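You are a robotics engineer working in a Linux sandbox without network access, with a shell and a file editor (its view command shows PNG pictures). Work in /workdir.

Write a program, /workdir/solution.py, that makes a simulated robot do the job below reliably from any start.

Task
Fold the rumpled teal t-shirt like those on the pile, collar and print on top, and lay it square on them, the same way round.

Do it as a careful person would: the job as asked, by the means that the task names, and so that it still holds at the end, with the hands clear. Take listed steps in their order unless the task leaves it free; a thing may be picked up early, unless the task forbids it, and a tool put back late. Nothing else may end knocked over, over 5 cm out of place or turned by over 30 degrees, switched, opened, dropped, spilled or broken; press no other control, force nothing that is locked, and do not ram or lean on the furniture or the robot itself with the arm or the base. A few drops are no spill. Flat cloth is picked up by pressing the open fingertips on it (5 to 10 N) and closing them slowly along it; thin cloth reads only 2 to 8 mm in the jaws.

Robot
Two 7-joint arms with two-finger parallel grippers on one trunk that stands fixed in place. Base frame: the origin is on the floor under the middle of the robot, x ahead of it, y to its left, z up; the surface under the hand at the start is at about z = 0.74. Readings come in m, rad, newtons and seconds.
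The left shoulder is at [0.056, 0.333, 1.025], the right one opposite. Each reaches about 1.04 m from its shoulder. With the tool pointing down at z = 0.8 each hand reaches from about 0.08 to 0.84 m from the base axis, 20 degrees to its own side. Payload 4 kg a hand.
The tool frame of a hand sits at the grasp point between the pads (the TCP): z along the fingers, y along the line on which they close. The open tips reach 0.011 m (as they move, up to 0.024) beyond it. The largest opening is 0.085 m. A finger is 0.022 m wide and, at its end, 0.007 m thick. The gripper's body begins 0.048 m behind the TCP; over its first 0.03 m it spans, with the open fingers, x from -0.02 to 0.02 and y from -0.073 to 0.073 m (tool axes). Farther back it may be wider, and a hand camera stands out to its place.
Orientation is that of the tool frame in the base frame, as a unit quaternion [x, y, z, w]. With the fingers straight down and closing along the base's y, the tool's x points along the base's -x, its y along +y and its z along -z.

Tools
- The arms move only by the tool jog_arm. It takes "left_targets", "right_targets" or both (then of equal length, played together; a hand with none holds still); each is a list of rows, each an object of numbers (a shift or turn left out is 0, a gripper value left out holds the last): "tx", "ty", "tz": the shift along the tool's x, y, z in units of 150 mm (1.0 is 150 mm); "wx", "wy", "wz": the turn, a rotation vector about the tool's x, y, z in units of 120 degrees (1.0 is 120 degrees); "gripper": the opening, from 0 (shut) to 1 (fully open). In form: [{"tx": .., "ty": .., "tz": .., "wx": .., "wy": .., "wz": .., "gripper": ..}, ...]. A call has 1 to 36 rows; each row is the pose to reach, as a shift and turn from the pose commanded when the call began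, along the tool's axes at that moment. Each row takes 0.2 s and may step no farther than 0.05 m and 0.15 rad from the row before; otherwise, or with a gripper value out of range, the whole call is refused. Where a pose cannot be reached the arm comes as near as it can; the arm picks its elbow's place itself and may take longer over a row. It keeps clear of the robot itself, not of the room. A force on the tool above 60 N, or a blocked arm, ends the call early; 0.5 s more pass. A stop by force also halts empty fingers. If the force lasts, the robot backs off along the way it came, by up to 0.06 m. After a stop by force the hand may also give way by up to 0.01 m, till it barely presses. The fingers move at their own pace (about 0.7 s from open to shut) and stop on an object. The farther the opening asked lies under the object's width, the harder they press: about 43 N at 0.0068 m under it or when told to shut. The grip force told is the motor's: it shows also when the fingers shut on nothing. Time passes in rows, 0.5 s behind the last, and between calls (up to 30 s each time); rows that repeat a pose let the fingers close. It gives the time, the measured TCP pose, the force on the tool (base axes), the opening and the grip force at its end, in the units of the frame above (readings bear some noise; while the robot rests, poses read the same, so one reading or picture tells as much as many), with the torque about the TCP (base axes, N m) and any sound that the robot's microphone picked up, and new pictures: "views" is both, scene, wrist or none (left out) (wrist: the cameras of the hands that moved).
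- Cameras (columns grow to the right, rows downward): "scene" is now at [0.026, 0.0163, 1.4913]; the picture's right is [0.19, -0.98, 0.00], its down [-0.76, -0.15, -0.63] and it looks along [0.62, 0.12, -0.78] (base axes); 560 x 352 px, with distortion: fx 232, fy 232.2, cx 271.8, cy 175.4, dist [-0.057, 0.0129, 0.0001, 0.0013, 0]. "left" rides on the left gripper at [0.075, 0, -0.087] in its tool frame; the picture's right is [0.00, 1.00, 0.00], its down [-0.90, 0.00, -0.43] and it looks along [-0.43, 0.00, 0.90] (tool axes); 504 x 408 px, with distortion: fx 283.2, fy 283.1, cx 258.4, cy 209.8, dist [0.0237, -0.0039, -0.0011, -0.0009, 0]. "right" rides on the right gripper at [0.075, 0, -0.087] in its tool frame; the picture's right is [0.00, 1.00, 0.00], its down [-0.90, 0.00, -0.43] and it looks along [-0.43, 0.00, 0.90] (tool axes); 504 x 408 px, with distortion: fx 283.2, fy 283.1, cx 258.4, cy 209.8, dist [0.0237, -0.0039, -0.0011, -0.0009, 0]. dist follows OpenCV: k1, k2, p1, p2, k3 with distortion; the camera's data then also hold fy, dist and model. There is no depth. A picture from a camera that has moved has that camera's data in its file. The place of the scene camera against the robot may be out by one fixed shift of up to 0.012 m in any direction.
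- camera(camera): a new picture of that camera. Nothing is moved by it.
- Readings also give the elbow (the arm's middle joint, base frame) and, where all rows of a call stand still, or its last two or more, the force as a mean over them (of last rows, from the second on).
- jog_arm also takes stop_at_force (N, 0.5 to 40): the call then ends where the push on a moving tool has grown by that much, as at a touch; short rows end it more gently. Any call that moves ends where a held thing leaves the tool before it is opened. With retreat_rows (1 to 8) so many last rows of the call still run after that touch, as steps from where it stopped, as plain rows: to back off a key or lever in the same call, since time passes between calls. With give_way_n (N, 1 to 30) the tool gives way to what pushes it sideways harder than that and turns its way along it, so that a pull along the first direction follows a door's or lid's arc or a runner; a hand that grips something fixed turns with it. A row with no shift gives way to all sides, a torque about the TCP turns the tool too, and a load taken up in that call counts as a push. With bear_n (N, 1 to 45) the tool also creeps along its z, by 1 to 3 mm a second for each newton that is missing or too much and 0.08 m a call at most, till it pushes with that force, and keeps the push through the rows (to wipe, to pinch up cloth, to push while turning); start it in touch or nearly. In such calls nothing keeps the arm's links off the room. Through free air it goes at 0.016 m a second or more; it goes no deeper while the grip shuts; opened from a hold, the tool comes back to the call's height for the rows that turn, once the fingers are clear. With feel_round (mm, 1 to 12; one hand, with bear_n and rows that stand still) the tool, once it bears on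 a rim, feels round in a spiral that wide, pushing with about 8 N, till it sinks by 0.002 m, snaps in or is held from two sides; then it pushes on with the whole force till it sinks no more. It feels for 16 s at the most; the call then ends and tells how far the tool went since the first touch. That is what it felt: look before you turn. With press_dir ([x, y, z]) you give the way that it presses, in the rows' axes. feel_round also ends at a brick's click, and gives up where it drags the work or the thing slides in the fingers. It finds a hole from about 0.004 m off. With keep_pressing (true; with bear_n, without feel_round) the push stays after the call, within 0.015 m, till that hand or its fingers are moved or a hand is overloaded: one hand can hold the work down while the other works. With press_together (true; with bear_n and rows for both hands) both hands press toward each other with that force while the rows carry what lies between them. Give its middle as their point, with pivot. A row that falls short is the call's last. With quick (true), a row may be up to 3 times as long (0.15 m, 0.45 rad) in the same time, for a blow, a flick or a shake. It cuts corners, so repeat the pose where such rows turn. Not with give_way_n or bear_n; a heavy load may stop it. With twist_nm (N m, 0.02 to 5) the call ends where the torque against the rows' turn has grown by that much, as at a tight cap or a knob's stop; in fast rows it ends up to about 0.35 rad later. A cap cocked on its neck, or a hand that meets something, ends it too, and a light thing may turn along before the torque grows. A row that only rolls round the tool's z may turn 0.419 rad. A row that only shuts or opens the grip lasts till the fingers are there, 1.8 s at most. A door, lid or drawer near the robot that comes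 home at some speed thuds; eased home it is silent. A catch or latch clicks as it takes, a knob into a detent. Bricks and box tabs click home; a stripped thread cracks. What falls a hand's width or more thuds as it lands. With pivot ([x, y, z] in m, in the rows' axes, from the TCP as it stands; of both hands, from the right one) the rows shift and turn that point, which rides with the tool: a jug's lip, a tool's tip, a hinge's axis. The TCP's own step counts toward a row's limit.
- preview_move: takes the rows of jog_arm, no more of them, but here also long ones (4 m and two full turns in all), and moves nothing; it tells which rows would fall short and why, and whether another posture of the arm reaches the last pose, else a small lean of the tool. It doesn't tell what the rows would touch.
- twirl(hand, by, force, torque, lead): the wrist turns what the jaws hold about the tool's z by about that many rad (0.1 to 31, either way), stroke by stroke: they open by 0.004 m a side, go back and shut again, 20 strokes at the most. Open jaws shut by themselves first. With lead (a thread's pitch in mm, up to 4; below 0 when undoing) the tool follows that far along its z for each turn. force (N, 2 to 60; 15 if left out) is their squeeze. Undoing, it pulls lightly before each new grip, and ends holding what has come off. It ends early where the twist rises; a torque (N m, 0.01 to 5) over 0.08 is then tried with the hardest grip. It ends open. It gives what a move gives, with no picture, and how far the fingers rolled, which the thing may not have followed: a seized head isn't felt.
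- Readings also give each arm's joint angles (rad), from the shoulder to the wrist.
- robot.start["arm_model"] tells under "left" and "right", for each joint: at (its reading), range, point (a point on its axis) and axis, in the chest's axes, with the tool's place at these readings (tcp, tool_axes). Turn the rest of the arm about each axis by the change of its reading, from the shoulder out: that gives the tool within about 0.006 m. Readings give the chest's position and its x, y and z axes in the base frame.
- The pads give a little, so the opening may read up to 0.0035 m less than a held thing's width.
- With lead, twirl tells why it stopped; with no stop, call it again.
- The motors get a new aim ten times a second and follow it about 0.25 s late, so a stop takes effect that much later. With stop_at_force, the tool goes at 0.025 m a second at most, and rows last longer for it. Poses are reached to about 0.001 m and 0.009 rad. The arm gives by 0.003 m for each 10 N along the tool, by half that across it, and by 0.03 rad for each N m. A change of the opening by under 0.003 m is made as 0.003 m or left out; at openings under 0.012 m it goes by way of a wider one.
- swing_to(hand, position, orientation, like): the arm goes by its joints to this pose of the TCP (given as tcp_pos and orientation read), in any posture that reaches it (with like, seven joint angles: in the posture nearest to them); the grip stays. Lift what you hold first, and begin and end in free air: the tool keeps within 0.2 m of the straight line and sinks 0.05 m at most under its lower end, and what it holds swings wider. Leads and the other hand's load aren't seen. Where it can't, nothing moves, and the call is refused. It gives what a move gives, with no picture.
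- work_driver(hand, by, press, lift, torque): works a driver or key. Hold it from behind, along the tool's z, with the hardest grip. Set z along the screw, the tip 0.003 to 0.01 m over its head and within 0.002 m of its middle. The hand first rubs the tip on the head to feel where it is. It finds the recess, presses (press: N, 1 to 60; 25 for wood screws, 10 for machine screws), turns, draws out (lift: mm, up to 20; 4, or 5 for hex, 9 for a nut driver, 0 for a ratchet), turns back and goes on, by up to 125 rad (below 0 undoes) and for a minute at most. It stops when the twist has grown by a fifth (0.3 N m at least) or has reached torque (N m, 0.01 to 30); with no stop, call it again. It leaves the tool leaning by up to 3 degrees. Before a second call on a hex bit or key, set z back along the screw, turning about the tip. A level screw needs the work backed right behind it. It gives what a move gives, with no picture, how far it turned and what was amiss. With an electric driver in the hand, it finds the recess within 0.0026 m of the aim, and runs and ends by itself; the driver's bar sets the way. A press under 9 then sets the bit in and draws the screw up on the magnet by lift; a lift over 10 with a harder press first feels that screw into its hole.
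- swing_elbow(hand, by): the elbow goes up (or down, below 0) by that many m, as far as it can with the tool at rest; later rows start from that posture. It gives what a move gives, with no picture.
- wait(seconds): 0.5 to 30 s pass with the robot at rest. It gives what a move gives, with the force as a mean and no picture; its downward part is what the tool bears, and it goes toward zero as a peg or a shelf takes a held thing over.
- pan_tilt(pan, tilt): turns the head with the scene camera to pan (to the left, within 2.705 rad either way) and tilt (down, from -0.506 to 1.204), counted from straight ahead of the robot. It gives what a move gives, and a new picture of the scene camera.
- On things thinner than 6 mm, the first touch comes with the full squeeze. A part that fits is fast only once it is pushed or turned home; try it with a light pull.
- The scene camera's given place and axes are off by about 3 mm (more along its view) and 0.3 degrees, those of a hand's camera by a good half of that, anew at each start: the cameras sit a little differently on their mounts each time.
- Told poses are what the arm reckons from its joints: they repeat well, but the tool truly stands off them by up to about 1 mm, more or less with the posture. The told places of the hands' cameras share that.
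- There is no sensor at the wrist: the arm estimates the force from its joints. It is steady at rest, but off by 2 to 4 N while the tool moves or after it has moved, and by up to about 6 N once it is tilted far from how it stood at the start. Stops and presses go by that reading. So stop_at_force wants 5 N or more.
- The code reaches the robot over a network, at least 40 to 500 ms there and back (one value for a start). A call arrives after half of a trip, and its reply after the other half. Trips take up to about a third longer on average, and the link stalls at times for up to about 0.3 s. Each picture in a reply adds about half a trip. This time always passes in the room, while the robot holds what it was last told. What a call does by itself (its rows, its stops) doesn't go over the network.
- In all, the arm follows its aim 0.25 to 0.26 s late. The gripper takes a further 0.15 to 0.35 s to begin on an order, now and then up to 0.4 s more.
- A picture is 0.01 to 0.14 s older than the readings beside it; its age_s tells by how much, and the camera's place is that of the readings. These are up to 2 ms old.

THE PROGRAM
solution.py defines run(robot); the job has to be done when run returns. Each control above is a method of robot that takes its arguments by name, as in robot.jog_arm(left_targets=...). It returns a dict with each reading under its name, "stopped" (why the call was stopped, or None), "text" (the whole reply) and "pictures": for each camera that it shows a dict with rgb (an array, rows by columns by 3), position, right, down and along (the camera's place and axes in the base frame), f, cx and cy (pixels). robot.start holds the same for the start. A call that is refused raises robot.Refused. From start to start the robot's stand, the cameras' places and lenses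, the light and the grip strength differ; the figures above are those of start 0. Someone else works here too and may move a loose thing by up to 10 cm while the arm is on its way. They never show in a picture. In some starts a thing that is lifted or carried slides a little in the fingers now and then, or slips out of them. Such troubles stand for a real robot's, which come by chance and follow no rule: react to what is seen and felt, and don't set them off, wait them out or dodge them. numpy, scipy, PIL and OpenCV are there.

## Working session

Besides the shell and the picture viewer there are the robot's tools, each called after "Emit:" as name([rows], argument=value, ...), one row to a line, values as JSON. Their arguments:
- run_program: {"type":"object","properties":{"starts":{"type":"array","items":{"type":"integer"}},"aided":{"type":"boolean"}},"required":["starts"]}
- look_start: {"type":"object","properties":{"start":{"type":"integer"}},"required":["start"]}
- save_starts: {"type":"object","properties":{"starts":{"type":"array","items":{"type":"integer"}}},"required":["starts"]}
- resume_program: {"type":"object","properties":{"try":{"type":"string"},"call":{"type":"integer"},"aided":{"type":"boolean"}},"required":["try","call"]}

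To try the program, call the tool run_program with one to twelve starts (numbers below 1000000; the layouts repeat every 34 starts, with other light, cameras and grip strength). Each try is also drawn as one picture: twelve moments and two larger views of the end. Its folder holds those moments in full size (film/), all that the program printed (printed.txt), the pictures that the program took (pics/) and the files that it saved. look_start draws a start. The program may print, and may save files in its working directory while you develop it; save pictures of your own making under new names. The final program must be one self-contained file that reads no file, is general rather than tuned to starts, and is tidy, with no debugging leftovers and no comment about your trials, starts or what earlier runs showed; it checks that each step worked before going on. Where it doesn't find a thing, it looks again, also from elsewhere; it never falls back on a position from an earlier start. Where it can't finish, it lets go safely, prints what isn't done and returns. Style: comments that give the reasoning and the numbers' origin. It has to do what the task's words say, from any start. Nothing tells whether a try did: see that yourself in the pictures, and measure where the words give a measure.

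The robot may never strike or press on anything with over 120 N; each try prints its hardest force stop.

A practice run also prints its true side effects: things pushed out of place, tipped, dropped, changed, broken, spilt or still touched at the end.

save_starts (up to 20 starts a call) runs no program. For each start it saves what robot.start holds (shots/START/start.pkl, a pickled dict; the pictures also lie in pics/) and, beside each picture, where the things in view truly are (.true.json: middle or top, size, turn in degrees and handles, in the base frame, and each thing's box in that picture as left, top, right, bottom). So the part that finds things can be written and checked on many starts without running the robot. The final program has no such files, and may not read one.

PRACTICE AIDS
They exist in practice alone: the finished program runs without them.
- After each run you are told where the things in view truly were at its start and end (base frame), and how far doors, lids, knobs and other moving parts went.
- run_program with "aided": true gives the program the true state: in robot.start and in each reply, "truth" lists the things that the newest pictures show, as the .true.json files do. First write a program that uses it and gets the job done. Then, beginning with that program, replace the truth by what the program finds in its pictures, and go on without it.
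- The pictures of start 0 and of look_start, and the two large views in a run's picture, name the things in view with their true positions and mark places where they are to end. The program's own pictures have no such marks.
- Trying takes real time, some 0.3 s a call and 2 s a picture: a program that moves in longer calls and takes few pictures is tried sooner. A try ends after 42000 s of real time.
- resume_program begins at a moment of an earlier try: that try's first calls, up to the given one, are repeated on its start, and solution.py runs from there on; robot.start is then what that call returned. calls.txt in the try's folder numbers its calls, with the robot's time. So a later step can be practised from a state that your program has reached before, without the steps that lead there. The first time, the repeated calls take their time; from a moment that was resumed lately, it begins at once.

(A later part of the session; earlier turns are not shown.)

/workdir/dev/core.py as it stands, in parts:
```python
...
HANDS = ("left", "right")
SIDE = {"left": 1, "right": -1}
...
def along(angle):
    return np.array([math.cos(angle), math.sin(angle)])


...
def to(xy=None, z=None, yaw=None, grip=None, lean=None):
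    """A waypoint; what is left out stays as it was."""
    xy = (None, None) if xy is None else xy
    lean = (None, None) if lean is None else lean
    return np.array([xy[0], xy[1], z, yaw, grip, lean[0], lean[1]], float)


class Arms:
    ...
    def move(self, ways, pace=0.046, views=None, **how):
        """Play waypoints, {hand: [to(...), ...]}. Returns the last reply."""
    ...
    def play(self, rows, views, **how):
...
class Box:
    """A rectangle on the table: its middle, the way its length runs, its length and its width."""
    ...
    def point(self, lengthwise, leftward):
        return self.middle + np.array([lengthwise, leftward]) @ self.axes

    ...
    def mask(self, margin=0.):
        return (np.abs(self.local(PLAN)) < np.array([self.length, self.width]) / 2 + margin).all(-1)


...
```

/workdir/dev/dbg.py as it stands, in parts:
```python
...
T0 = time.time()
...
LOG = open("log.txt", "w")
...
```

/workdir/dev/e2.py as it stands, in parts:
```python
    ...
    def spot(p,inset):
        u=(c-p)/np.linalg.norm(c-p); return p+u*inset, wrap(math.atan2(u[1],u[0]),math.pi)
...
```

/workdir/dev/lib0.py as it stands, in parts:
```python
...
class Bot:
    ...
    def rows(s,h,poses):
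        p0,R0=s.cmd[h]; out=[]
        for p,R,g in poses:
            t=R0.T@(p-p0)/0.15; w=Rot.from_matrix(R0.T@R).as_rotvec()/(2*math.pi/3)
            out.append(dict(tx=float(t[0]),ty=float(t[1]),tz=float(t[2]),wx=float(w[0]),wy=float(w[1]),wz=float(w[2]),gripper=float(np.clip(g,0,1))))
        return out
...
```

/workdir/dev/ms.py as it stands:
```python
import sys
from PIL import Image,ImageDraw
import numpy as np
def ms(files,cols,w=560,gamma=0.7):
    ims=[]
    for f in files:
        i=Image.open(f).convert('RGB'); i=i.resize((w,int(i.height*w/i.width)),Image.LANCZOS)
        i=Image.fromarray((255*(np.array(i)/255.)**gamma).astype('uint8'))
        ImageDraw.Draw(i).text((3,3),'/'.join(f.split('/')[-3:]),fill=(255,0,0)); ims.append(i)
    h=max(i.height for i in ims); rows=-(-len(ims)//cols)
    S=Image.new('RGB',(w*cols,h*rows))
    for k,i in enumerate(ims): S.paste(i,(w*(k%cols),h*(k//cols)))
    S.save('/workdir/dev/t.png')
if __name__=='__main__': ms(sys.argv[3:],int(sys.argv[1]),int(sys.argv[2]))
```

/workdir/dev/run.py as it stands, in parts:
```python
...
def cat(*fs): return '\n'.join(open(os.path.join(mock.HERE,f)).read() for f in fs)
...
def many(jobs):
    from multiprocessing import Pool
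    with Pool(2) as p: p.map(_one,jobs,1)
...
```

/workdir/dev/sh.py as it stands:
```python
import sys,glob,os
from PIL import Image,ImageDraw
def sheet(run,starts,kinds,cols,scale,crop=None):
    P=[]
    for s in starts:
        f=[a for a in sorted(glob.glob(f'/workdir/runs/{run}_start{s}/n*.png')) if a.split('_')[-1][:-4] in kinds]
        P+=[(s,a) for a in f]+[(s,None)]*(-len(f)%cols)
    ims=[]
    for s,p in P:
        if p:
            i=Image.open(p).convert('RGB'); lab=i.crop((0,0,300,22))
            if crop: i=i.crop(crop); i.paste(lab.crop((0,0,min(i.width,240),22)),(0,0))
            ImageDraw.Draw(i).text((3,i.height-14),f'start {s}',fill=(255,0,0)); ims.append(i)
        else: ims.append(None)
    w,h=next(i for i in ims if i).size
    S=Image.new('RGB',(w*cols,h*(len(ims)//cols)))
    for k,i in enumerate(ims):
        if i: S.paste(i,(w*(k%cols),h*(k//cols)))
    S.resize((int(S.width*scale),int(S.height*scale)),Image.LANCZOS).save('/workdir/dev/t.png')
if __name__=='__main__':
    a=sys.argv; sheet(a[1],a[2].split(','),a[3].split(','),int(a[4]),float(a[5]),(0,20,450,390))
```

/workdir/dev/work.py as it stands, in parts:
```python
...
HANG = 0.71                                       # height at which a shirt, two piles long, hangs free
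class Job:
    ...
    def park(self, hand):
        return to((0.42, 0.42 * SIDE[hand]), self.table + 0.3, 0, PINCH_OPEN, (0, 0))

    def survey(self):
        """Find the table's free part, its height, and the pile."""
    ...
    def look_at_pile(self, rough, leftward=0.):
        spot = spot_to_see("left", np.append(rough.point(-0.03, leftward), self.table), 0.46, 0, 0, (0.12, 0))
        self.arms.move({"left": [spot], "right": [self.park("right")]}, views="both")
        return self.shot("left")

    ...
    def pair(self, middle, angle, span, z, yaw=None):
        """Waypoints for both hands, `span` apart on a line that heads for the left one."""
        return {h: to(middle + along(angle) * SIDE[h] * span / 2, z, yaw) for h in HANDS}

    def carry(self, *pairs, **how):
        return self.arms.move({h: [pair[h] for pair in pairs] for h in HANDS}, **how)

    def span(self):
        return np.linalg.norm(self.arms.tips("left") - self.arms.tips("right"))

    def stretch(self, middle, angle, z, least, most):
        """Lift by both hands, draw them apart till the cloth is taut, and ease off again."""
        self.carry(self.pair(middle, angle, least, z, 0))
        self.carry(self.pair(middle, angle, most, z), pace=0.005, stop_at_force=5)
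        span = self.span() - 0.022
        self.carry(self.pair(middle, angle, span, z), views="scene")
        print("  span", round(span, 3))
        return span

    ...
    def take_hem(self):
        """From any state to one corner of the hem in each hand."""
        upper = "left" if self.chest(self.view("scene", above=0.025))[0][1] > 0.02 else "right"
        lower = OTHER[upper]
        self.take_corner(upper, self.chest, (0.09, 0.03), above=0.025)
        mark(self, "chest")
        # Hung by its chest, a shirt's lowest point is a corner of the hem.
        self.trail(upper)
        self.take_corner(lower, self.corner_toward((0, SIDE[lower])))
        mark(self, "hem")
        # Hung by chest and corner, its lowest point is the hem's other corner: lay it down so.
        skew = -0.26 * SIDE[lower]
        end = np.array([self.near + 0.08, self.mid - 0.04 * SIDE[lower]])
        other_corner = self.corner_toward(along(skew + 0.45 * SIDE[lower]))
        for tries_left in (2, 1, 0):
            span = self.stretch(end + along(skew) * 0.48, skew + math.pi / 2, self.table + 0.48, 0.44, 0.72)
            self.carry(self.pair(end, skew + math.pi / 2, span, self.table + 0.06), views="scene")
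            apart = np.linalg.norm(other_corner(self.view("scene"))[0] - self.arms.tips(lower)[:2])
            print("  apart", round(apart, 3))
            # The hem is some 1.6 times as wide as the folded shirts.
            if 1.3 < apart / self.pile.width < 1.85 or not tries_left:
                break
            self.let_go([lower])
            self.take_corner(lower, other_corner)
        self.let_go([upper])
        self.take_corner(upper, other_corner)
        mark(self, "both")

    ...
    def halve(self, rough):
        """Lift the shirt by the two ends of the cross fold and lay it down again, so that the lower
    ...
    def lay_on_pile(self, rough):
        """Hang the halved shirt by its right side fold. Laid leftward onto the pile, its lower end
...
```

View /workdir/dev/t1.png

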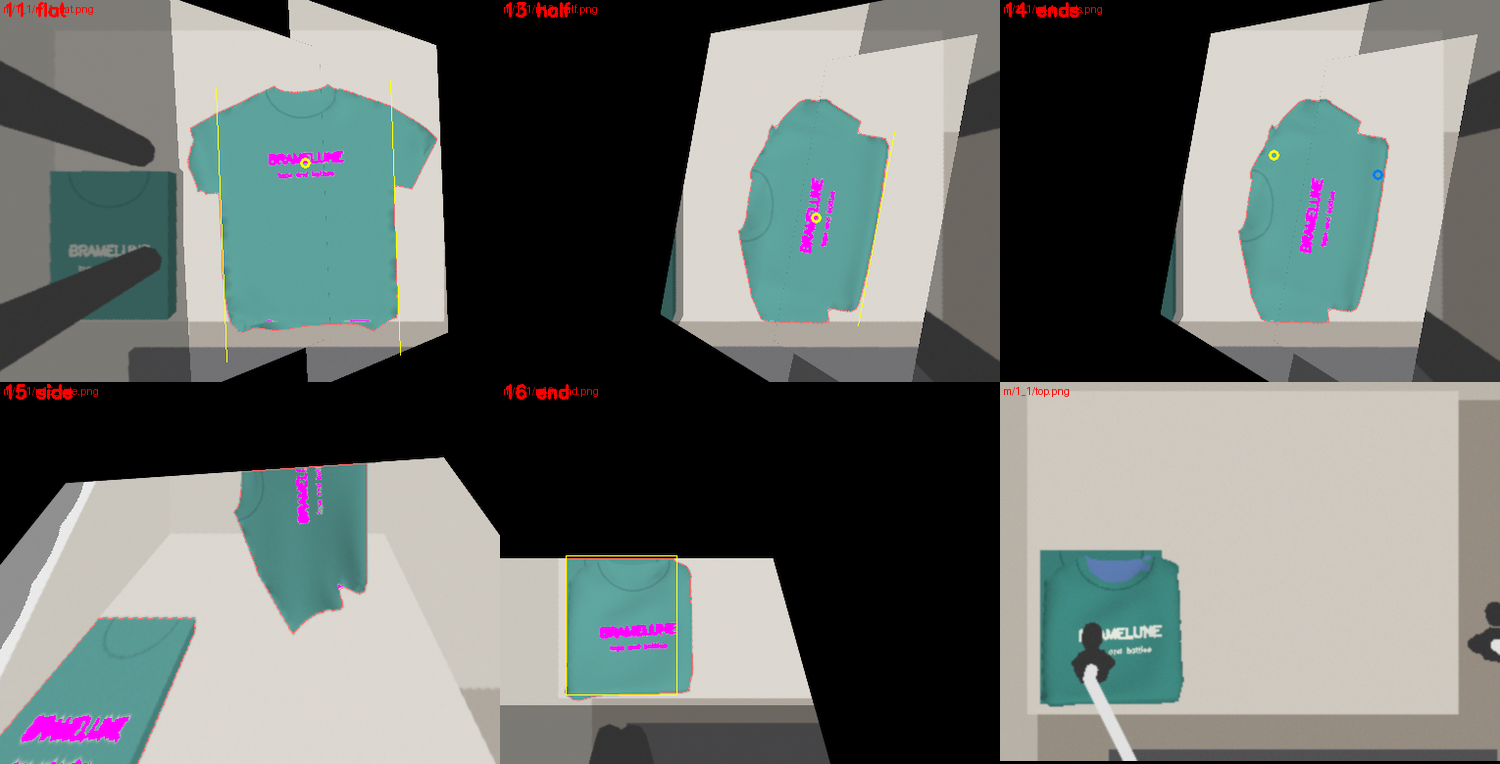

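View /workdir/dev/t.png

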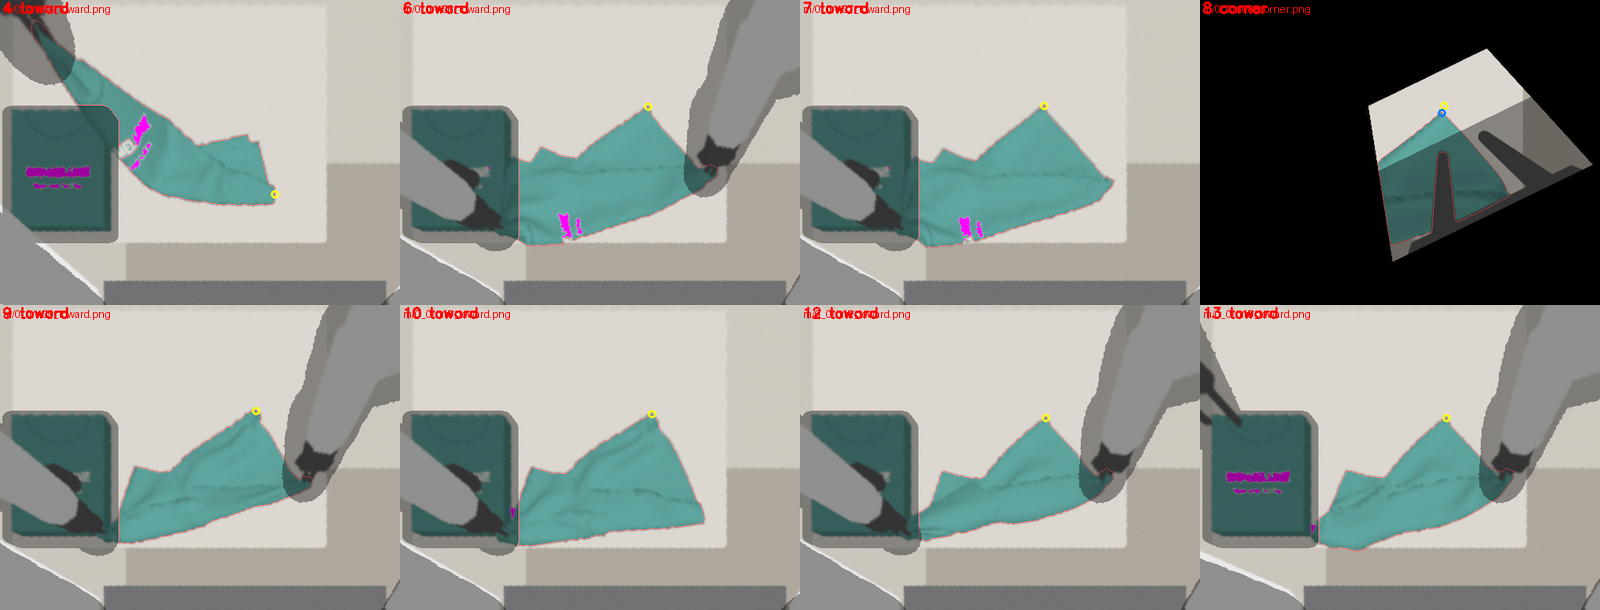

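View /tmp/m/1_1/film.png

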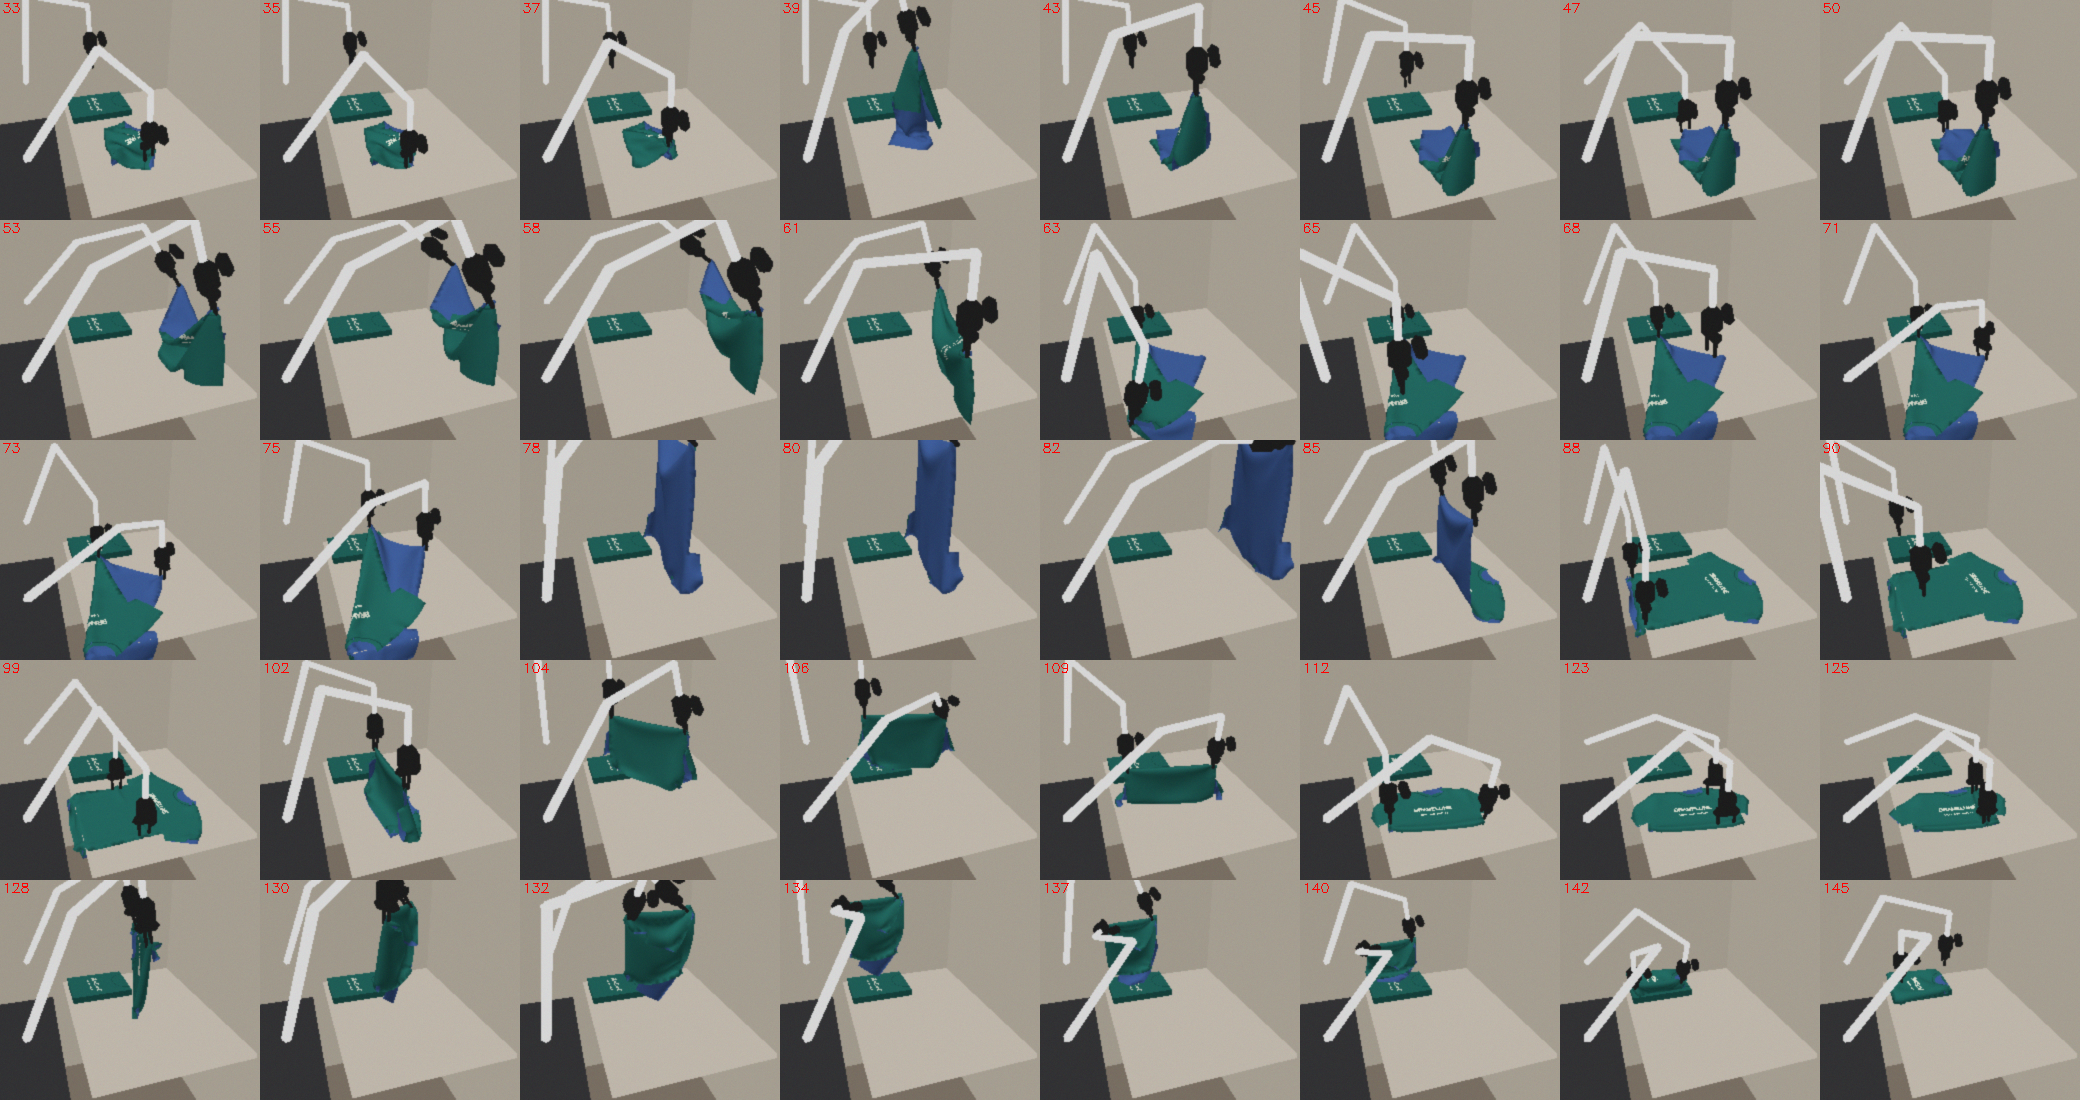

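```bash
cd /workdir/runs; ls -d 009*; head -c 1500 009_start3/printed.txt; echo; grep -v "^      q" 009_start3/log.txt | cut -c1-230 | head -70
```

```text
009_start0
009_start1
009_start10
009_start11
009_start2
009_start3
009_start4
009_start5
009_start6
009_start7
009_start8
009_start9
{'wiggle': 0.001, 'shares': (1, 0.8, 0.6, 0.4, 0.2, 0, 0), 'over_fold': 1, 'span': 0.44}
fill 0.73 0.93
table [ 0.74   0.25  -0.313] pile [0.781 0.456 0.519 0.014 0.359 0.28 ]
collar clock 41 real 405
span 0.526
open clock 72 real 2637
pinched 0.315
FAILED 84 Upset('stopped in row 13 (right hand): the arm was blocked; the commanded pose is now the measured one') ['lay_flat', 'spread', 'move', 'play']
again stopped in row 7 (left hand): the arm was blocked; the commanded pose is now the measured one
flat clock 85 real 3090
open 0.15
hem 0.03 span 0.105 sides 0.384 0.419 diag 0.449 0.354
relay 0 3
pinched 0.346
span 0.437
flat clock 107 real 4136
open 0.33
hem 0.337 span 0.068 sides 0.319 0.489 diag 0.352 0.505

[8.6|23] L[0.479, 0.3, 1.02] F[0, 0, -1] o85.3 R[0.452, -0.083, 1.066] F[0, 0, 0] o85.3 
      truth [[0.606, -0.034, 0.742], [0.507, 0.064, 0.741], [0.632, 0.094, 0.743], [0.531, -0.026, 0.741]] neck [0.407, 0.164, 0.749] top 0.881 open 0.13
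[16.6|46] L[0.479, 0.3, 1.02] F[0, 0, -1] o85.3 R[0.48, -0.3, 1.02] F[0, 1, 1] o85.3 
      truth [[0.606, -0.034, 0.742], [0.507, 0.064, 0.741], [0.632, 0.094, 0.743], [0.531, -0.026, 0.741]] neck [0.407, 0.164, 0.749] top 0.881 open 0.13
[17.9|51] L[0.479, 0.3, 1.02] F[0, 0, -1] o85.3 R[0.48, -0.3, 1.02] F[0, 1, 1] o85.3 
      truth [[0.606, -0.034, 0.742], [0.507, 0.064, 0.741], [0.632, 0.094, 0.743], [0.531, -0.026, 0.741]] neck [0.407, 0.164, 0.749] top 0.881 open 0.13
[20.0|59] L[0.699, 0.2, 1.2] F[0, 0, -1] o45.1 R[0.42, -0.42, 1.04] F[-2, 0, 0] o44.7 
      truth [[0.606, -0.034, 0.742], [0.507, 0.064, 0.741], [0.632, 0.094, 0.743], [0.531, -0.026, 0.741]] neck [0.407, 0.164, 0.749] top 0.881 open 0.13
[22.8|66] L[0.7, 0.2, 1.2] F[0, 0, -1] o45.1 R[0.399, -0.233, 0.76] F[0, -1, 1] o44.7 
      truth [[0.606, -0.034, 0.742], [0.507, 0.064, 0.741], [0.632, 0.094, 0.743], [0.531, -0.026, 0.741]] neck [0.407, 0.164, 0.749] top 0.881 open 0.13
[24.6|71] L[0.7, 0.2, 1.2] F[0, 0, 0] o45.1 R[0.4, -0.232, 0.74] F[1, 1, 1] o44.7 stopped in row 6 (right hand): the force on the tool changed by as much as was asked; the commanded pose now lies on the row's line, as far along as
      truth [[0.606, -0.034, 0.742], [0.507, 0.064, 0.741], [0.632, 0.094, 0.743], [0.531, -0.026, 0.741]] neck [0.407, 0.164, 0.749] top 0.881 open 0.13
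[25.9|74] L[0.7, 0.2, 1.2] F[1, 0, 0] o45.1 R[0.401, -0.232, 0.84] F[-1, 0, 1] o44.7 
      truth [[0.606, -0.034, 0.742], [0.507, 0.064, 0.741], [0.632, 0.094, 0.743], [0.531, -0.026, 0.741]] neck [0.407, 0.164, 0.749] top 0.881 open 0.13
[29.0|84] L[0.541, 0.575, 1.158] F[-2, 1, 0] o0.0 R[0.42, -0.419, 1.04] F[-1, 0, 0] o44.7 
      truth [[0.606, -0.034, 0.742], [0.507, 0.064, 0.741], [0.632, 0.094, 0.743], [0.531, -0.026, 0.741]] neck [0.407, 0.164, 0.749] top 0.881 open 0.13
[31.2|96] L[0.541, 0.397, 1.159] F[-1, 0, 1] o0.0 R[0.42, -0.419, 1.04] F[-1, 0, 0] o44.7 
      truth [[0.606, -0.034, 0.742], [0.507, 0.064, 0.741], [0.632, 0.094, 0.743], [0.531, -0.026, 0.741]] neck [0.407, 0.164, 0.749] top 0.881 open 0.13
[31.2|99] L[0.541, 0.397, 1.159] F[-1, 0, 1] o0.0 R[0.42, -0.419, 1.04] F[-1, 0, 0] o44.7 
      truth [[0.606, -0.034, 0.742], [0.507, 0.064, 0.741], [0.632, 0.094, 0.743], [0.531, -0.026, 0.741]] neck [0.407, 0.164, 0.749] top 0.881 open 0.13
[35.1|111] L[0.268, 0.201, 1.02] F[0, 2, 0] o44.7 R[0.42, -0.419, 1.04] F[1, 0, 0] o44.7 
      truth [[0.606, -0.034, 0.742], [0.507, 0.064, 0.741], [0.632, 0.094, 0.743], [0.531, -0.026, 0.741]] neck [0.407, 0.164, 0.749] top 0.881 open 0.13
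[37.1|119] L[0.422, 0.148, 0.9] F[0, 1, 2] o44.7 R[0.42, -0.419, 1.04] F[0, 0, 0] o44.7 
      truth [[0.606, -0.034, 0.742], [0.507, 0.064, 0.741], [0.632, 0.094, 0.743], [0.531, -0.026, 0.741]] neck [0.407, 0.164, 0.749] top 0.881 open 0.13
[38.6|184] L[0.424, 0.158, 0.747] F[2, 1, 6] o45.1 R[0.42, -0.419, 1.04] F[0, 0, 0] o44.7 
      truth [[0.606, -0.034, 0.742], [0.507, 0.064, 0.741], [0.632, 0.094, 0.743], [0.531, -0.026, 0.741]] neck [0.408, 0.165, 0.747] top 0.88 open 0.13
[40.6|405] L[0.425, 0.158, 0.747] F[-1, 1, 7] o6.7 R[0.42, -0.419, 1.04] F[0, 0, 0] o44.7 
      truth [[0.606, -0.034, 0.742], [0.507, 0.064, 0.741], [0.632, 0.094, 0.743], [0.531, -0.026, 0.741]] neck [0.414, 0.171, 0.747] top 0.879 open 0.13
== collar
[47.3|1060] L[0.551, 0.333, 1.007] F[0, 0, 0] o6.1 R[0.42, -0.399, 0.96] F[0, 0, 0] o44.7 
      truth [[0.646, 0.031, 0.753], [0.591, 0.078, 0.742], [0.578, 0.238, 0.788], [0.595, 0.166, 0.779]] neck [0.537, 0.332, 0.945] top 1.034 open 0.16
[51.2|1450] L[0.551, 0.333, 1.007] F[1, 0, 0] o6.1 R[0.645, 0.057, 0.86] F[-1, -1, 0] o44.7 
      truth [[0.646, 0.031, 0.753], [0.591, 0.078, 0.742], [0.578, 0.239, 0.788], [0.595, 0.166, 0.779]] neck [0.538, 0.332, 0.945] top 1.034 open 0.16
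[53.3|1675] L[0.551, 0.333, 1.007] F[0, 0, 0] o6.1 R[0.64, 0.054, 0.746] F[-1, 0, 0] o44.7 
      truth [[0.641, 0.032, 0.742], [0.591, 0.078, 0.741], [0.578, 0.239, 0.788], [0.595, 0.166, 0.779]] neck [0.537, 0.332, 0.945] top 1.034 open 0.15
[55.3|1852] L[0.551, 0.333, 1.007] F[0, 0, 0] o6.1 R[0.64, 0.055, 0.74] F[-2, -1, 7] o4.0 
      truth [[0.647, 0.037, 0.747], [0.593, 0.079, 0.741], [0.578, 0.238, 0.788], [0.597, 0.166, 0.778]] neck [0.537, 0.332, 0.945] top 1.034 open 0.15
[59.5|2131] L[0.833, 0.164, 1.235] F[0, 1, -1] o6.3 R[0.83, -0.297, 1.235] F[-1, 1, -1] o4.0 
      truth [[0.839, -0.297, 1.253], [0.811, -0.147, 0.834], [0.822, 0.056, 1.032], [0.804, -0.146, 1.211]] neck [0.846, 0.156, 1.187] top 1.276 open 0.11
[62.1|2262] L[0.832, 0.202, 1.234] F[0, -2, -1] o6.7 R[0.83, -0.334, 1.234] F[-2, 2, 0] o4.0 stopped in row 10 (left hand): the force on the tool changed by as much as was asked; the commanded pose now lies on the row's line, as f
      truth [[0.839, -0.334, 1.252], [0.837, -0.151, 0.857], [0.812, 0.108, 1.024], [0.79, -0.1, 1.155]] neck [0.84, 0.185, 1.185] top 1.275 open 0.12
[62.9|2299] L[0.83, 0.196, 1.234] F[1, 0, -1] o6.3 R[0.83, -0.33, 1.235] F[1, 1, 0] o4.0 
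      truth [[0.839, -0.329, 1.253], [0.839, -0.152, 0.854], [0.808, 0.107, 1.025], [0.79, -0.097, 1.146]] neck [0.84, 0.183, 1.185] top 1.276 open 0.11
[66.6|2502] L[0.323, 0.191, 0.799] F[0, -2, 0] o6.3 R[0.317, -0.332, 0.802] F[1, 1, -1] o4.0 
      truth [[0.336, -0.331, 0.809], [0.649, -0.19, 0.755], [0.489, 0.111, 0.741], [0.327, -0.106, 0.741]] neck [0.306, 0.175, 0.75] top 0.829 open 0.41
[71.5|2637] L[0.42, 0.415, 1.039] F[-1, 1, -1] o44.3 R[0.419, -0.422, 1.042] F[0, 1, -1] o45.6 
      truth [[0.262, -0.353, 0.731], [0.649, -0.19, 0.755], [0.489, 0.11, 0.741], [0.33, -0.108, 0.741]] neck [0.31, 0.175, 0.749] top 0.819 open 0.42
== open
[74.8|2647] L[0.532, 0.121, 0.86] F[-2, 1, 0] o44.3 R[0.647, -0.189, 0.86] F[-1, 0, 0] o45.6 
      truth [[0.262, -0.353, 0.731], [0.649, -0.19, 0.755], [0.489, 0.11, 0.741], [0.33, -0.108, 0.741]] neck [0.31, 0.175, 0.749] top 0.819 open 0.42
[77.1|2704] L[0.522, 0.118, 0.748] F[-1, 1, 8] o44.7 R[0.63, -0.182, 0.745] F[0, 0, 0] o45.6 
      truth [[0.262, -0.353, 0.731], [0.649, -0.181, 0.75], [0.489, 0.11, 0.741], [0.33, -0.108, 0.741]] neck [0.31, 0.175, 0.749] top 0.819 open 0.42
[79.7|2839] L[0.523, 0.118, 0.747] F[0, 0, 7] o6.1 R[0.633, -0.183, 0.742] F[0, 0, 6] o3.2 
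      truth [[0.258, -0.351, 0.73], [0.642, -0.188, 0.752], [0.496, 0.101, 0.741], [0.331, -0.108, 0.741]] neck [0.314, 0.176, 0.749] top 0.815 open 0.4
[83.5|3010] L[0.626, 0.164, 1.275] F[0, -14, -1] o3.2 R[0.623, -0.192, 1.274] F[-1, 14, 1] o2.7 stopped in row 13 (right hand): the arm was blocked; the commanded pose is now the measured one
      truth [[0.615, -0.184, 0.837], [0.629, -0.194, 1.287], [0.663, 0.179, 1.061], [0.547, 0.132, 0.741]] neck [0.6, 0.144, 0.897] top 1.296 open 0.12
[85.4|3084] L[0.585, 0.132, 1.098] F[-3, -16, 4] o3.2 R[0.542, -0.249, 1.175] F[2, 15, -4] o49.6 stopped in row 7 (left hand): the arm was blocked; the commanded pose is now the measured one
      truth [[0.529, -0.253, 0.742], [0.534, -0.224, 1.148], [0.634, 0.158, 0.879], [0.546, 0.13, 0.741]] neck [0.59, 0.19, 0.751] top 1.179 open 0.15
[85.4|3090] L[0.585, 0.132, 1.098] F[-3, -16, 4] o3.2 R[0.542, -0.249, 1.175] F[2, 15, -4] o49.6 
      truth [[0.53, -0.254, 0.742], [0.532, -0.224, 1.148], [0.637, 0.182, 0.882], [0.546, 0.13, 0.741]] neck [0.59, 0.19, 0.751] top 1.179 open 0.15
== flat
[88.7|3203] L[0.566, 0.135, 0.855] F[-2, 1, 1] o44.7 R[0.546, -0.26, 0.862] F[1, 0, 0] o45.6 
      truth [[0.522, -0.243, 0.746], [0.565, -0.235, 0.759], [0.627, 0.152, 0.778], [0.546, 0.13, 0.741]] neck [0.591, 0.19, 0.75] top 0.831 open 0.2
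[90.4|3246] L[0.541, 0.137, 0.751] F[0, 0, 11] o45.6 R[0.522, -0.214, 0.749] F[0, 0, 7] o46.0 
      truth [[0.522, -0.242, 0.745], [0.549, -0.229, 0.763], [0.622, 0.156, 0.775], [0.546, 0.13, 0.741]] neck [0.593, 0.187, 0.748] top 0.834 open 0.2
[92.4|3402] L[0.54, 0.136, 0.752] F[-1, 1, 7] o6.3 R[0.522, -0.214, 0.748] F[-1, -1, 6] o5.7 
      truth [[0.532, -0.25, 0.742], [0.538, -0.209, 0.764], [0.621, 0.158, 0.774], [0.547, 0.131, 0.74]] neck [0.589, 0.178, 0.75] top 0.835 open 0.2
[95.5|3611] L[0.63, 0.198, 1.276] F[0, -1, -3] o6.1 R[0.632, -0.239, 1.277] F[0, 0, -1] o4.4 
      truth [[0.674, -0.078, 0.989], [0.639, -0.243, 1.299], [0.726, 0.214, 1.151], [0.714, 0.221, 1.107]] neck [0.687, 0.228, 1.217] top 1.322 open 0.18
[98.1|3756] L[0.36, 0.197, 1.287] F[0, -2, -1] o6.1 R[0.36, -0.239, 1.188] F[0, 0, 0] o4.4 
```

```bash
cd /workdir/runs; cat > /tmp/ap.py <<'EOF'
import re,glob,numpy as np,ast
for s in range(12):
    L=open(f'/workdir/runs/009_start{s}/log.txt').read().split('\n')
    idx=[i for i,l in enumerate(L) if l.startswith('== open')]
    for i in idx[:2]:
        tr=[j for j in range(i) if L[j].strip().startswith('truth')]
        j=tr[-2]
        c=np.array(ast.literal_eval(re.search(r'truth (\[\[.*?\]\])',L[j]).group(1)))
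        k=[m for m in range(j) if L[m].startswith('[')][-1]
        tips=[np.array(ast.literal_eval(x)) for x in re.findall(r'[LR](\[.*?\])',L[k])]
        print(s,L[k][:100]); print('    ',c.tolist(),'hem',round(float(np.linalg.norm(c[0]-c[1])),3),'d(tips,corner)',[[round(float(np.linalg.norm(t[:2]-cc[:2])),2) for cc in c[:2]] for t in tips])
EOF
python /tmp/ap.py; cd ../dev; python sh.py 009 0,1,2,3,4,5,6,7,8,9,10,11 open 1 1 >/dev/null 2>&1; ls ../runs/009_start3 ../runs/009_start7
```

```text
0 [70.6|2689] L[0.359, 0.252, 0.799] F[1, -1, -1] o5.6 R[0.355, -0.305, 0.803] F[1, 3, 0] o2.9 
     [[0.668, -0.154, 0.742], [0.372, -0.305, 0.809], [0.593, 0.11, 0.753], [0.66, 0.211, 0.765]] hem 0.339 d(tips,corner) [[0.51, 0.56], [0.35, 0.02]]
1 [77.7|2701] L[0.309, 0.366, 0.8] F[0, -3, 2] o3.7 R[0.311, -0.186, 0.799] F[1, 2, 2] o4.4 
     [[0.33, 0.367, 0.802], [0.614, 0.199, 0.742], [0.451, 0.025, 0.768], [0.446, -0.007, 0.741]] hem 0.335 d(tips,corner) [[0.02, 0.35], [0.55, 0.49]]
3 [66.6|2502] L[0.323, 0.191, 0.799] F[0, -2, 0] o6.3 R[0.317, -0.332, 0.802] F[1, 1, -1] o4.0 
     [[0.336, -0.331, 0.809], [0.649, -0.19, 0.755], [0.489, 0.111, 0.741], [0.327, -0.106, 0.741]] hem 0.348 d(tips,corner) [[0.52, 0.5], [0.02, 0.36]]
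6 [78.1|2740] L[0.315, 0.341, 0.8] F[0, -1, -2] o3.6 R[0.314, -0.166, 0.801] F[-2, 0, -2] o5.6 
     [[0.324, 0.341, 0.807], [0.538, 0.193, 0.742], [0.429, 0.057, 0.764], [0.457, -0.07, 0.741]] hem 0.268 d(tips,corner) [[0.01, 0.27], [0.51, 0.42]]
7 [80.2|2871] L[0.373, 0.148, 0.799] F[1, 0, -1] o5.9 R[0.373, -0.36, 0.8] F[-1, 2, 0] o6.6 
     [[0.557, -0.333, 0.742], [0.373, -0.395, 0.756], [0.574, 0.117, 0.748], [0.555, 0.17, 0.741]] hem 0.195 d(tips,corner) [[0.51, 0.54], [0.19, 0.04]]
8 [72.1|2587] L[0.323, 0.188, 0.799] F[2, -3, 1] o8.5 R[0.317, -0.339, 0.801] F[2, 2, 0] o4.0 
     [[0.322, -0.34, 0.811], [0.628, -0.204, 0.742], [0.459, 0.046, 0.745], [0.508, 0.053, 0.741]] hem 0.342 d(tips,corner) [[0.53, 0.5], [0.01, 0.34]]
10 [79.0|2857] L[0.371, 0.233, 0.799] F[0, -2, 1] o8.3 R[0.368, -0.288, 0.8] F[0, 3, 0] o4.5 
     [[0.399, -0.285, 0.809], [0.683, -0.143, 0.743], [0.534, 0.162, 0.741], [0.549, 0.113, 0.741]] hem 0.324 d(tips,corner) [[0.52, 0.49], [0.03, 0.35]]
11 [71.9|2677] L[0.316, 0.373, 0.798] F[0, 0, 1] o3.5 R[0.315, -0.182, 0.799] F[1, 4, 0] o5.2 
     [[0.334, 0.374, 0.805], [0.621, 0.21, 0.742], [0.426, 0.051, 0.764], [0.483, -0.043, 0.741]] hem 0.337 d(tips,corner) [[0.02, 0.35], [0.56, 0.5]]
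../runs/009_start3:
calls.txt
film
film.png
log.txt
n00_survey.png
n01_pile.png
n02_collar.png
n03_collar.png
n04_corner.png
n05_trail.png
n06_corner.png
n07_open.png
n08_corner.png
n09_corner.png
n10_laid.png
n11_corner.png
n12_corner.png
n13_hang.png
n14_laid.png
pics
printed.txt
solution.py

../runs/009_start7:
calls.txt
film
film.png
log.txt
n00_survey.png
n01_pile.png
n02_collar.png
n03_collar.png
n04_corner.png
n05_trail.png
n06_corner.png
n07_open.png
n08_corner.png
n09_corner.png
n10_hang.png
n11_laid.png
n12_corner.png
n13_corner.png
n14_hang.png
n15_laid.png
pics
printed.txt
solution.py
```

```bash
cd /workdir/runs; grep -h -E "^hem|^pinched|^span" 009_start{0,1,6,8,10,11}/printed.txt | head -50; cd ../dev; python - <<'EOF'
from ms import ms
import glob
f=[sorted(glob.glob(f'/workdir/runs/009_start{s}/n*_open.png'))[0] for s in (0,1,3,6,7,8,10,11)]
ms(f,4,420,1.0)
EOF
```

```text
span 0.558
pinched 0.346
span 0.397
hem 0.345 span 0.608 sides 0.417 0.534 diag 0.666 0.649
pinched 0.479
span 0.44
hem 0.398 span 0.445 sides 0.437 0.462 diag 0.717 0.494
span 0.549
pinched 0.308
span 0.395
hem 0.29 span 0.506 sides 0.291 0.33 diag 0.53 0.455
pinched 0.281
span 0.442
hem 0.365 span 0.421 sides 0.437 0.423 diag 0.538 0.622
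span 0.504
pinched 0.294
span 0.428
hem 0.212 span 0.434 sides 0.307 0.329 diag 0.431 0.447
hem 0.212 span 0.434 sides 0.307 0.329 diag 0.431 0.447
span 0.527
pinched 0.306
span 0.359
hem 0.359 span 0.334 sides 0.282 0.313 diag 0.352 0.541
pinched 0.274
span 0.438
hem 0.372 span 0.563 sides 0.467 0.493 diag 0.688 0.638
span 0.527
pinched 0.331
span 0.392
hem 0.407 span 0.365 sides 0.344 0.38 diag 0.438 0.606
pinched 0.323
span 0.441
hem 0.339 span 0.595 sides 0.459 0.503 diag 0.637 0.677
span 0.55
pinched 0.31
span 0.364
hem 0.371 span 0.478 sides 0.255 0.413 diag 0.542 0.523
pinched 0.379
span 0.417
hem 0.396 span 0.489 sides 0.434 0.407 diag 0.525 0.683
```

View /workdir/dev/t.png

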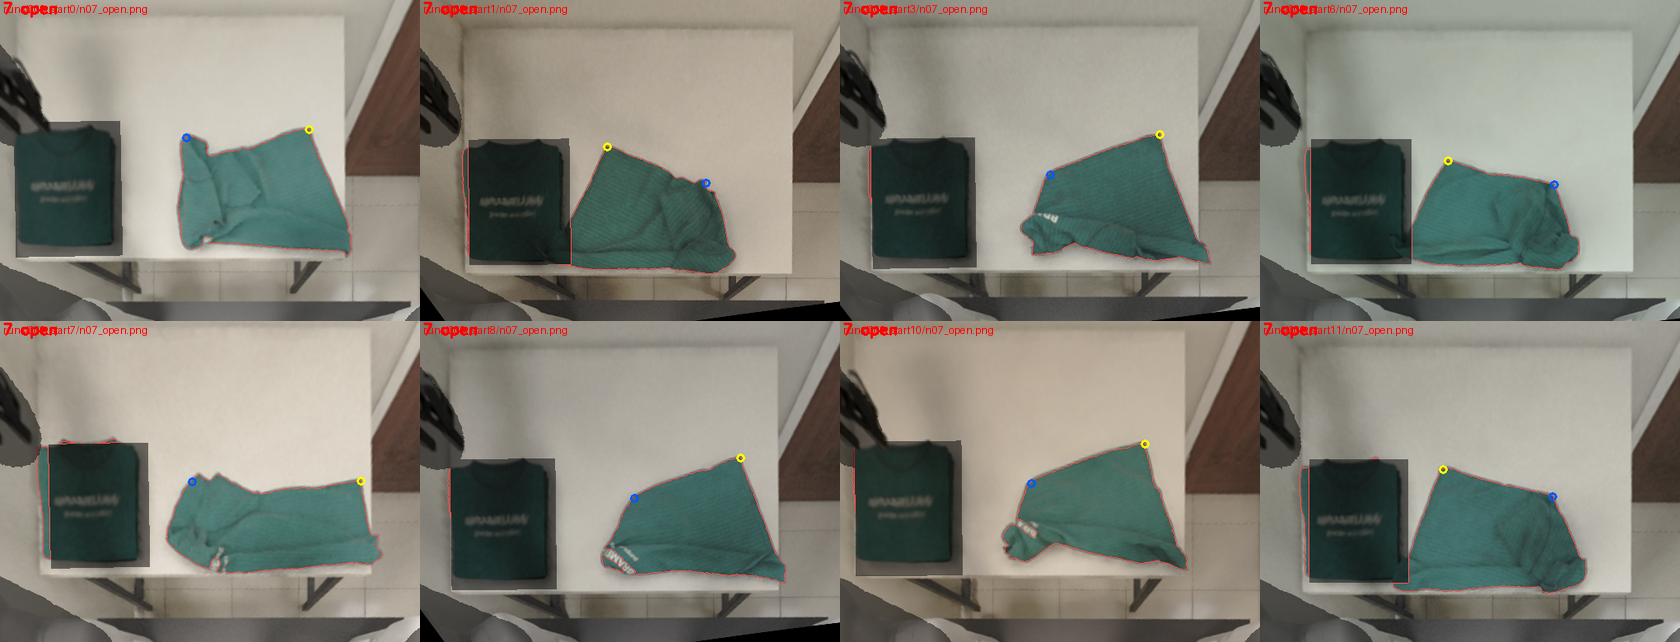

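```bash
cd /workdir/dev; python - <<'EOF'
s=open('work.py').read()
s=s.replace("""            # The hem is some 1.6 times as wide as the folded shirts.
            if 1.3 < apart / self.pile.width < 1.85 or not tries_left:""","""            # The hem is some 1.6 times as wide as the folded shirts, less what is rolled up at the hand.
            if 0.88 < apart / self.pile.width < 1.85 or not tries_left:""")
s=s.replace("""        self.carry(self.pair(middle, angle, least, z, 0))
""","""        self.carry(self.pair(middle, angle, min(least, self.span()), z, 0))
""")
open('work.py','w').write(s)
EOF
cat > x2.py <<'EOF'
def run(robot):
    import traceback
    job=Job(robot); arms=job.arms
    def step(name,f):
        LOG.write(f"== {name}\n"); worst.clear(); t=arms.read['clock']
        try: f()
        except BaseException as e: print(name,'FAILED',repr(e)[:200], [(f.name,f.lineno) for f in traceback.extract_tb(e.__traceback__)][2:5])
        print(name,'short',worst,'t',round(arms.read['clock']-t))
        try: arms.move({h:[to(z=max(arms.spot[h][2],job.table+0.25))] for h in HANDS}); arms.move({'right':[job.park('right')]}); arms.move({'left':[job.park('left')]})
        except BaseException as e: print(' park FAILED',repr(e)[:200])
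    job.survey()
    worst=[]; play=arms.play; move=arms.move
    def checked(rows,views,**how):
        r=play(rows,views,**how)
        for h in rows[0]:
            e=np.linalg.norm(arms.tips(h)-rows[-1][h][1][:3])
            if e>0.004: worst.append((h,round(float(e),3),rows[-1][h][1][:3].round(2).tolist(),arms.read['clock']))
        if 'short' in r['text'] or 'reach' in r['text']: LOG.write('TEXT '+r['text'][:600]+'\n')
        return r
    arms.play=checked
    floor=[0.2]
    def lifted(ways,**k):
        ways={h:[w.copy() for w in ws] for h,ws in ways.items()}
        for h,ws in ways.items():
            for w in ws:
                if w[2]<job.table+floor[0] and not w[1]>job.pile.middle[1]-0.17: w[2]=job.table+floor[0]
        if k.get('views') and k['views']!='scene': k['views']='scene'
        return move(ways,**k)
    arms.move=lifted
    def fake(points):
        arms.move({h:[to(xy,job.table+0.12,lean=(0,0)),to(grip=0)] for h,xy in points.items()})
        return np.linalg.norm(points['left']-points['right'])
    job.pick_up=fake
    job.view=lambda *a,**k:None
    def hang():
        for lower in HANDS:
            skew=-0.26*SIDE[lower]; end=np.array([job.near+0.08,job.mid-0.04*SIDE[lower]])
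            job.carry(job.pair(end+along(skew)*0.48,skew+math.pi/2,0.56,job.table+0.48,0),job.pair(end,skew+math.pi/2,0.56,job.table+0.06))
        for first,last in((job.near+0.68,max(job.near-0.01,0.25)),(max(job.near-0.02,0.23),job.near+0.68)):
            job.carry(job.pair(np.array([0.62,job.mid]),math.pi/2,0.4,job.table+HANG,0))
            job.carry(job.pair(np.array([first,job.mid]),math.pi/2,0.4,job.table+HANG),views='scene')
            job.carry(job.pair(np.array([last,job.mid]),math.pi/2,0.4,job.table+0.025),views='scene')
    step('hang',hang)
    for ang,x in((0.,job.near+0.48),(math.pi,job.near+0.22)):
        flat=Box((x,job.mid),ang,0,0.45); job.flat_shirt=lambda *a:flat
        step(f'halve{ang:.0f}',lambda:job.halve(flat))
        turned=1 if ang==0 else -1
        half=Box((max(job.near+0.24,0.5),job.mid-0.19+0.06*turned),math.pi/2-0.17*turned)
        job.half_shirt=lambda *a:half; job.shirt=lambda v:Box(half.point(0.165,0),half.angle,0.33,0.45).mask()
        globals()['note']=lambda *a,**k:None
        step(f'fly{ang:.0f}',lambda:(job.lay_on_pile(half),job.look_at_pile(job.pile)))
    print('real',round(time.time()-T0),'clock',arms.read['clock'])
EOF
cat > j2.py <<'EOF'
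from run import *
J=(0,1,4,3)
many([((cat('core.py','dbg.py','work.py','x2.py'),s,0),dict(nocloth=True)) for s in J])
for s in J: print(s,open(f'/tmp/m/{s}_0/printed.txt').read())
EOF
time timeout 400 python j2.py 2>&1 | cut -c1-220 | tail -120
```

```text
0 table [ 0.74  0.3  -0.27] pile [0.78  0.502 0.565 0.    0.356 0.281 0.156]
hang short [] t 33
halved 86 6
halve0 short [] t 18
  held [0.0, 0.0]
  high [0.0, 0.0]
  turn [0.0, 0.0]
  end [0.0, 0.0]
  !!MOCK 111.1 arms close together (np.float64(0.012530836067972083), 0, 1)
  !!MOCK 112.4 arms close together (np.float64(-0.01250794280759903), 0, 1)
stacked 115 8
fly0 short [] t 29
halved 138 10
halve3 short [] t 18
  held [0.0, 0.0]
  high [0.0, 0.0]
  turn [0.0, 0.0]
  !!MOCK 161.7 arms close together (np.float64(0.013113337780929941), 0, 1)
  end [0.0, 0.0]
  !!MOCK 162.4 arms close together (np.float64(0.013113337780929941), 0, 1)
  !!MOCK 164.6 arms close together (np.float64(-0.012372976135800358), 0, 1)
stacked 167 12
fly3 short [] t 29
real 12 clock 172.7
END clock 173 active 0 real 12

1 table [ 0.74   0.248 -0.37 ] pile [0.78  0.454 0.465 0.    0.354 0.281 0.155]
hang short [] t 32
halved 85 7
halve0 short [] t 18
  held [0.0, 0.0]
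  high [0.0, 0.0]
  turn [0.0, 0.0]
  end [0.0, 0.0]
stacked 112 10
fly0 short [] t 28
halved 135 12
halve3 short [] t 17
  held [0.0, 0.0]
  high [0.0, 0.0]
  turn [0.0, 0.0]
  end [0.0, 0.0]
stacked 164 15
fly3 short [] t 28
real 15 clock 168.7
END clock 169 active 0 real 15

4 table [ 0.74   0.2   -0.375] pile [0.78  0.404 0.466 0.    0.354 0.284 0.155]
hang short [] t 32
halved 84 7
halve0 short [] t 18
  held [0.0, 0.0]
  high [0.0, 0.0]
  !!MOCK 102.7 arms close together (np.float64(0.011622733407640341), 0, 2)
  turn [0.0, 0.0]
  !!MOCK 104.2 arms close together (np.float64(-0.0021192690047833404), 0, 2)
  end [0.0, 0.0]
stacked 112 10
fly0 short [] t 27
halved 135 12
halve3 short [] t 17
  held [0.0, 0.0]
  high [0.0, 0.0]
  !!MOCK 153.7 arms close together (np.float64(0.011301133761319936), 0, 2)
  turn [0.0, 0.0]
  !!MOCK 155.2 arms close together (np.float64(-0.0024530114328601624), 0, 2)
  end [0.0, 0.0]
stacked 163 15
fly3 short [] t 28
real 15 clock 168.3
END clock 168 active 0 real 15

3 table [ 0.74   0.248 -0.32 ] pile [0.778 0.453 0.516 0.    0.356 0.284 0.156]
hang short [] t 32
halved 85 6
halve0 short [] t 18
  held [0.0, 0.0]
  high [0.0, 0.0]
  turn [0.0, 0.0]
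  end [0.0, 0.0]
  !!MOCK 109.3 arms close together (np.float64(0.013871701077429958), 0, 1)
  !!MOCK 110.2 arms close together (np.float64(0.006898712725569876), 0, 1)
stacked 112 8
fly0 short [] t 28
halved 135 10
halve3 short [] t 17
  held [0.0, 0.0]
  high [0.0, 0.0]
  !!MOCK 153.9 head right link 1
  !!MOCK 154.9 arms close together (np.float64(0.011385816723345536), 0, 1)
  turn [0.0, 0.0]
  end [0.0, 0.0]
  !!MOCK 160.5 arms close together (np.float64(0.009415763906167988), 0, 1)
  !!MOCK 161.2 arms close together (np.float64(0.009415763906167988), 0, 1)
stacked 164 12
fly3 short [] t 28
real 13 clock 169.1
END clock 169 active 0 real 13

real	0m31.686s
user	1m0.066s
sys	0m1.048s
```

```bash
cd /workdir/dev; cat core.py dbg.py work.py x2.py > ../solution.py
```

```text
(no output)
```

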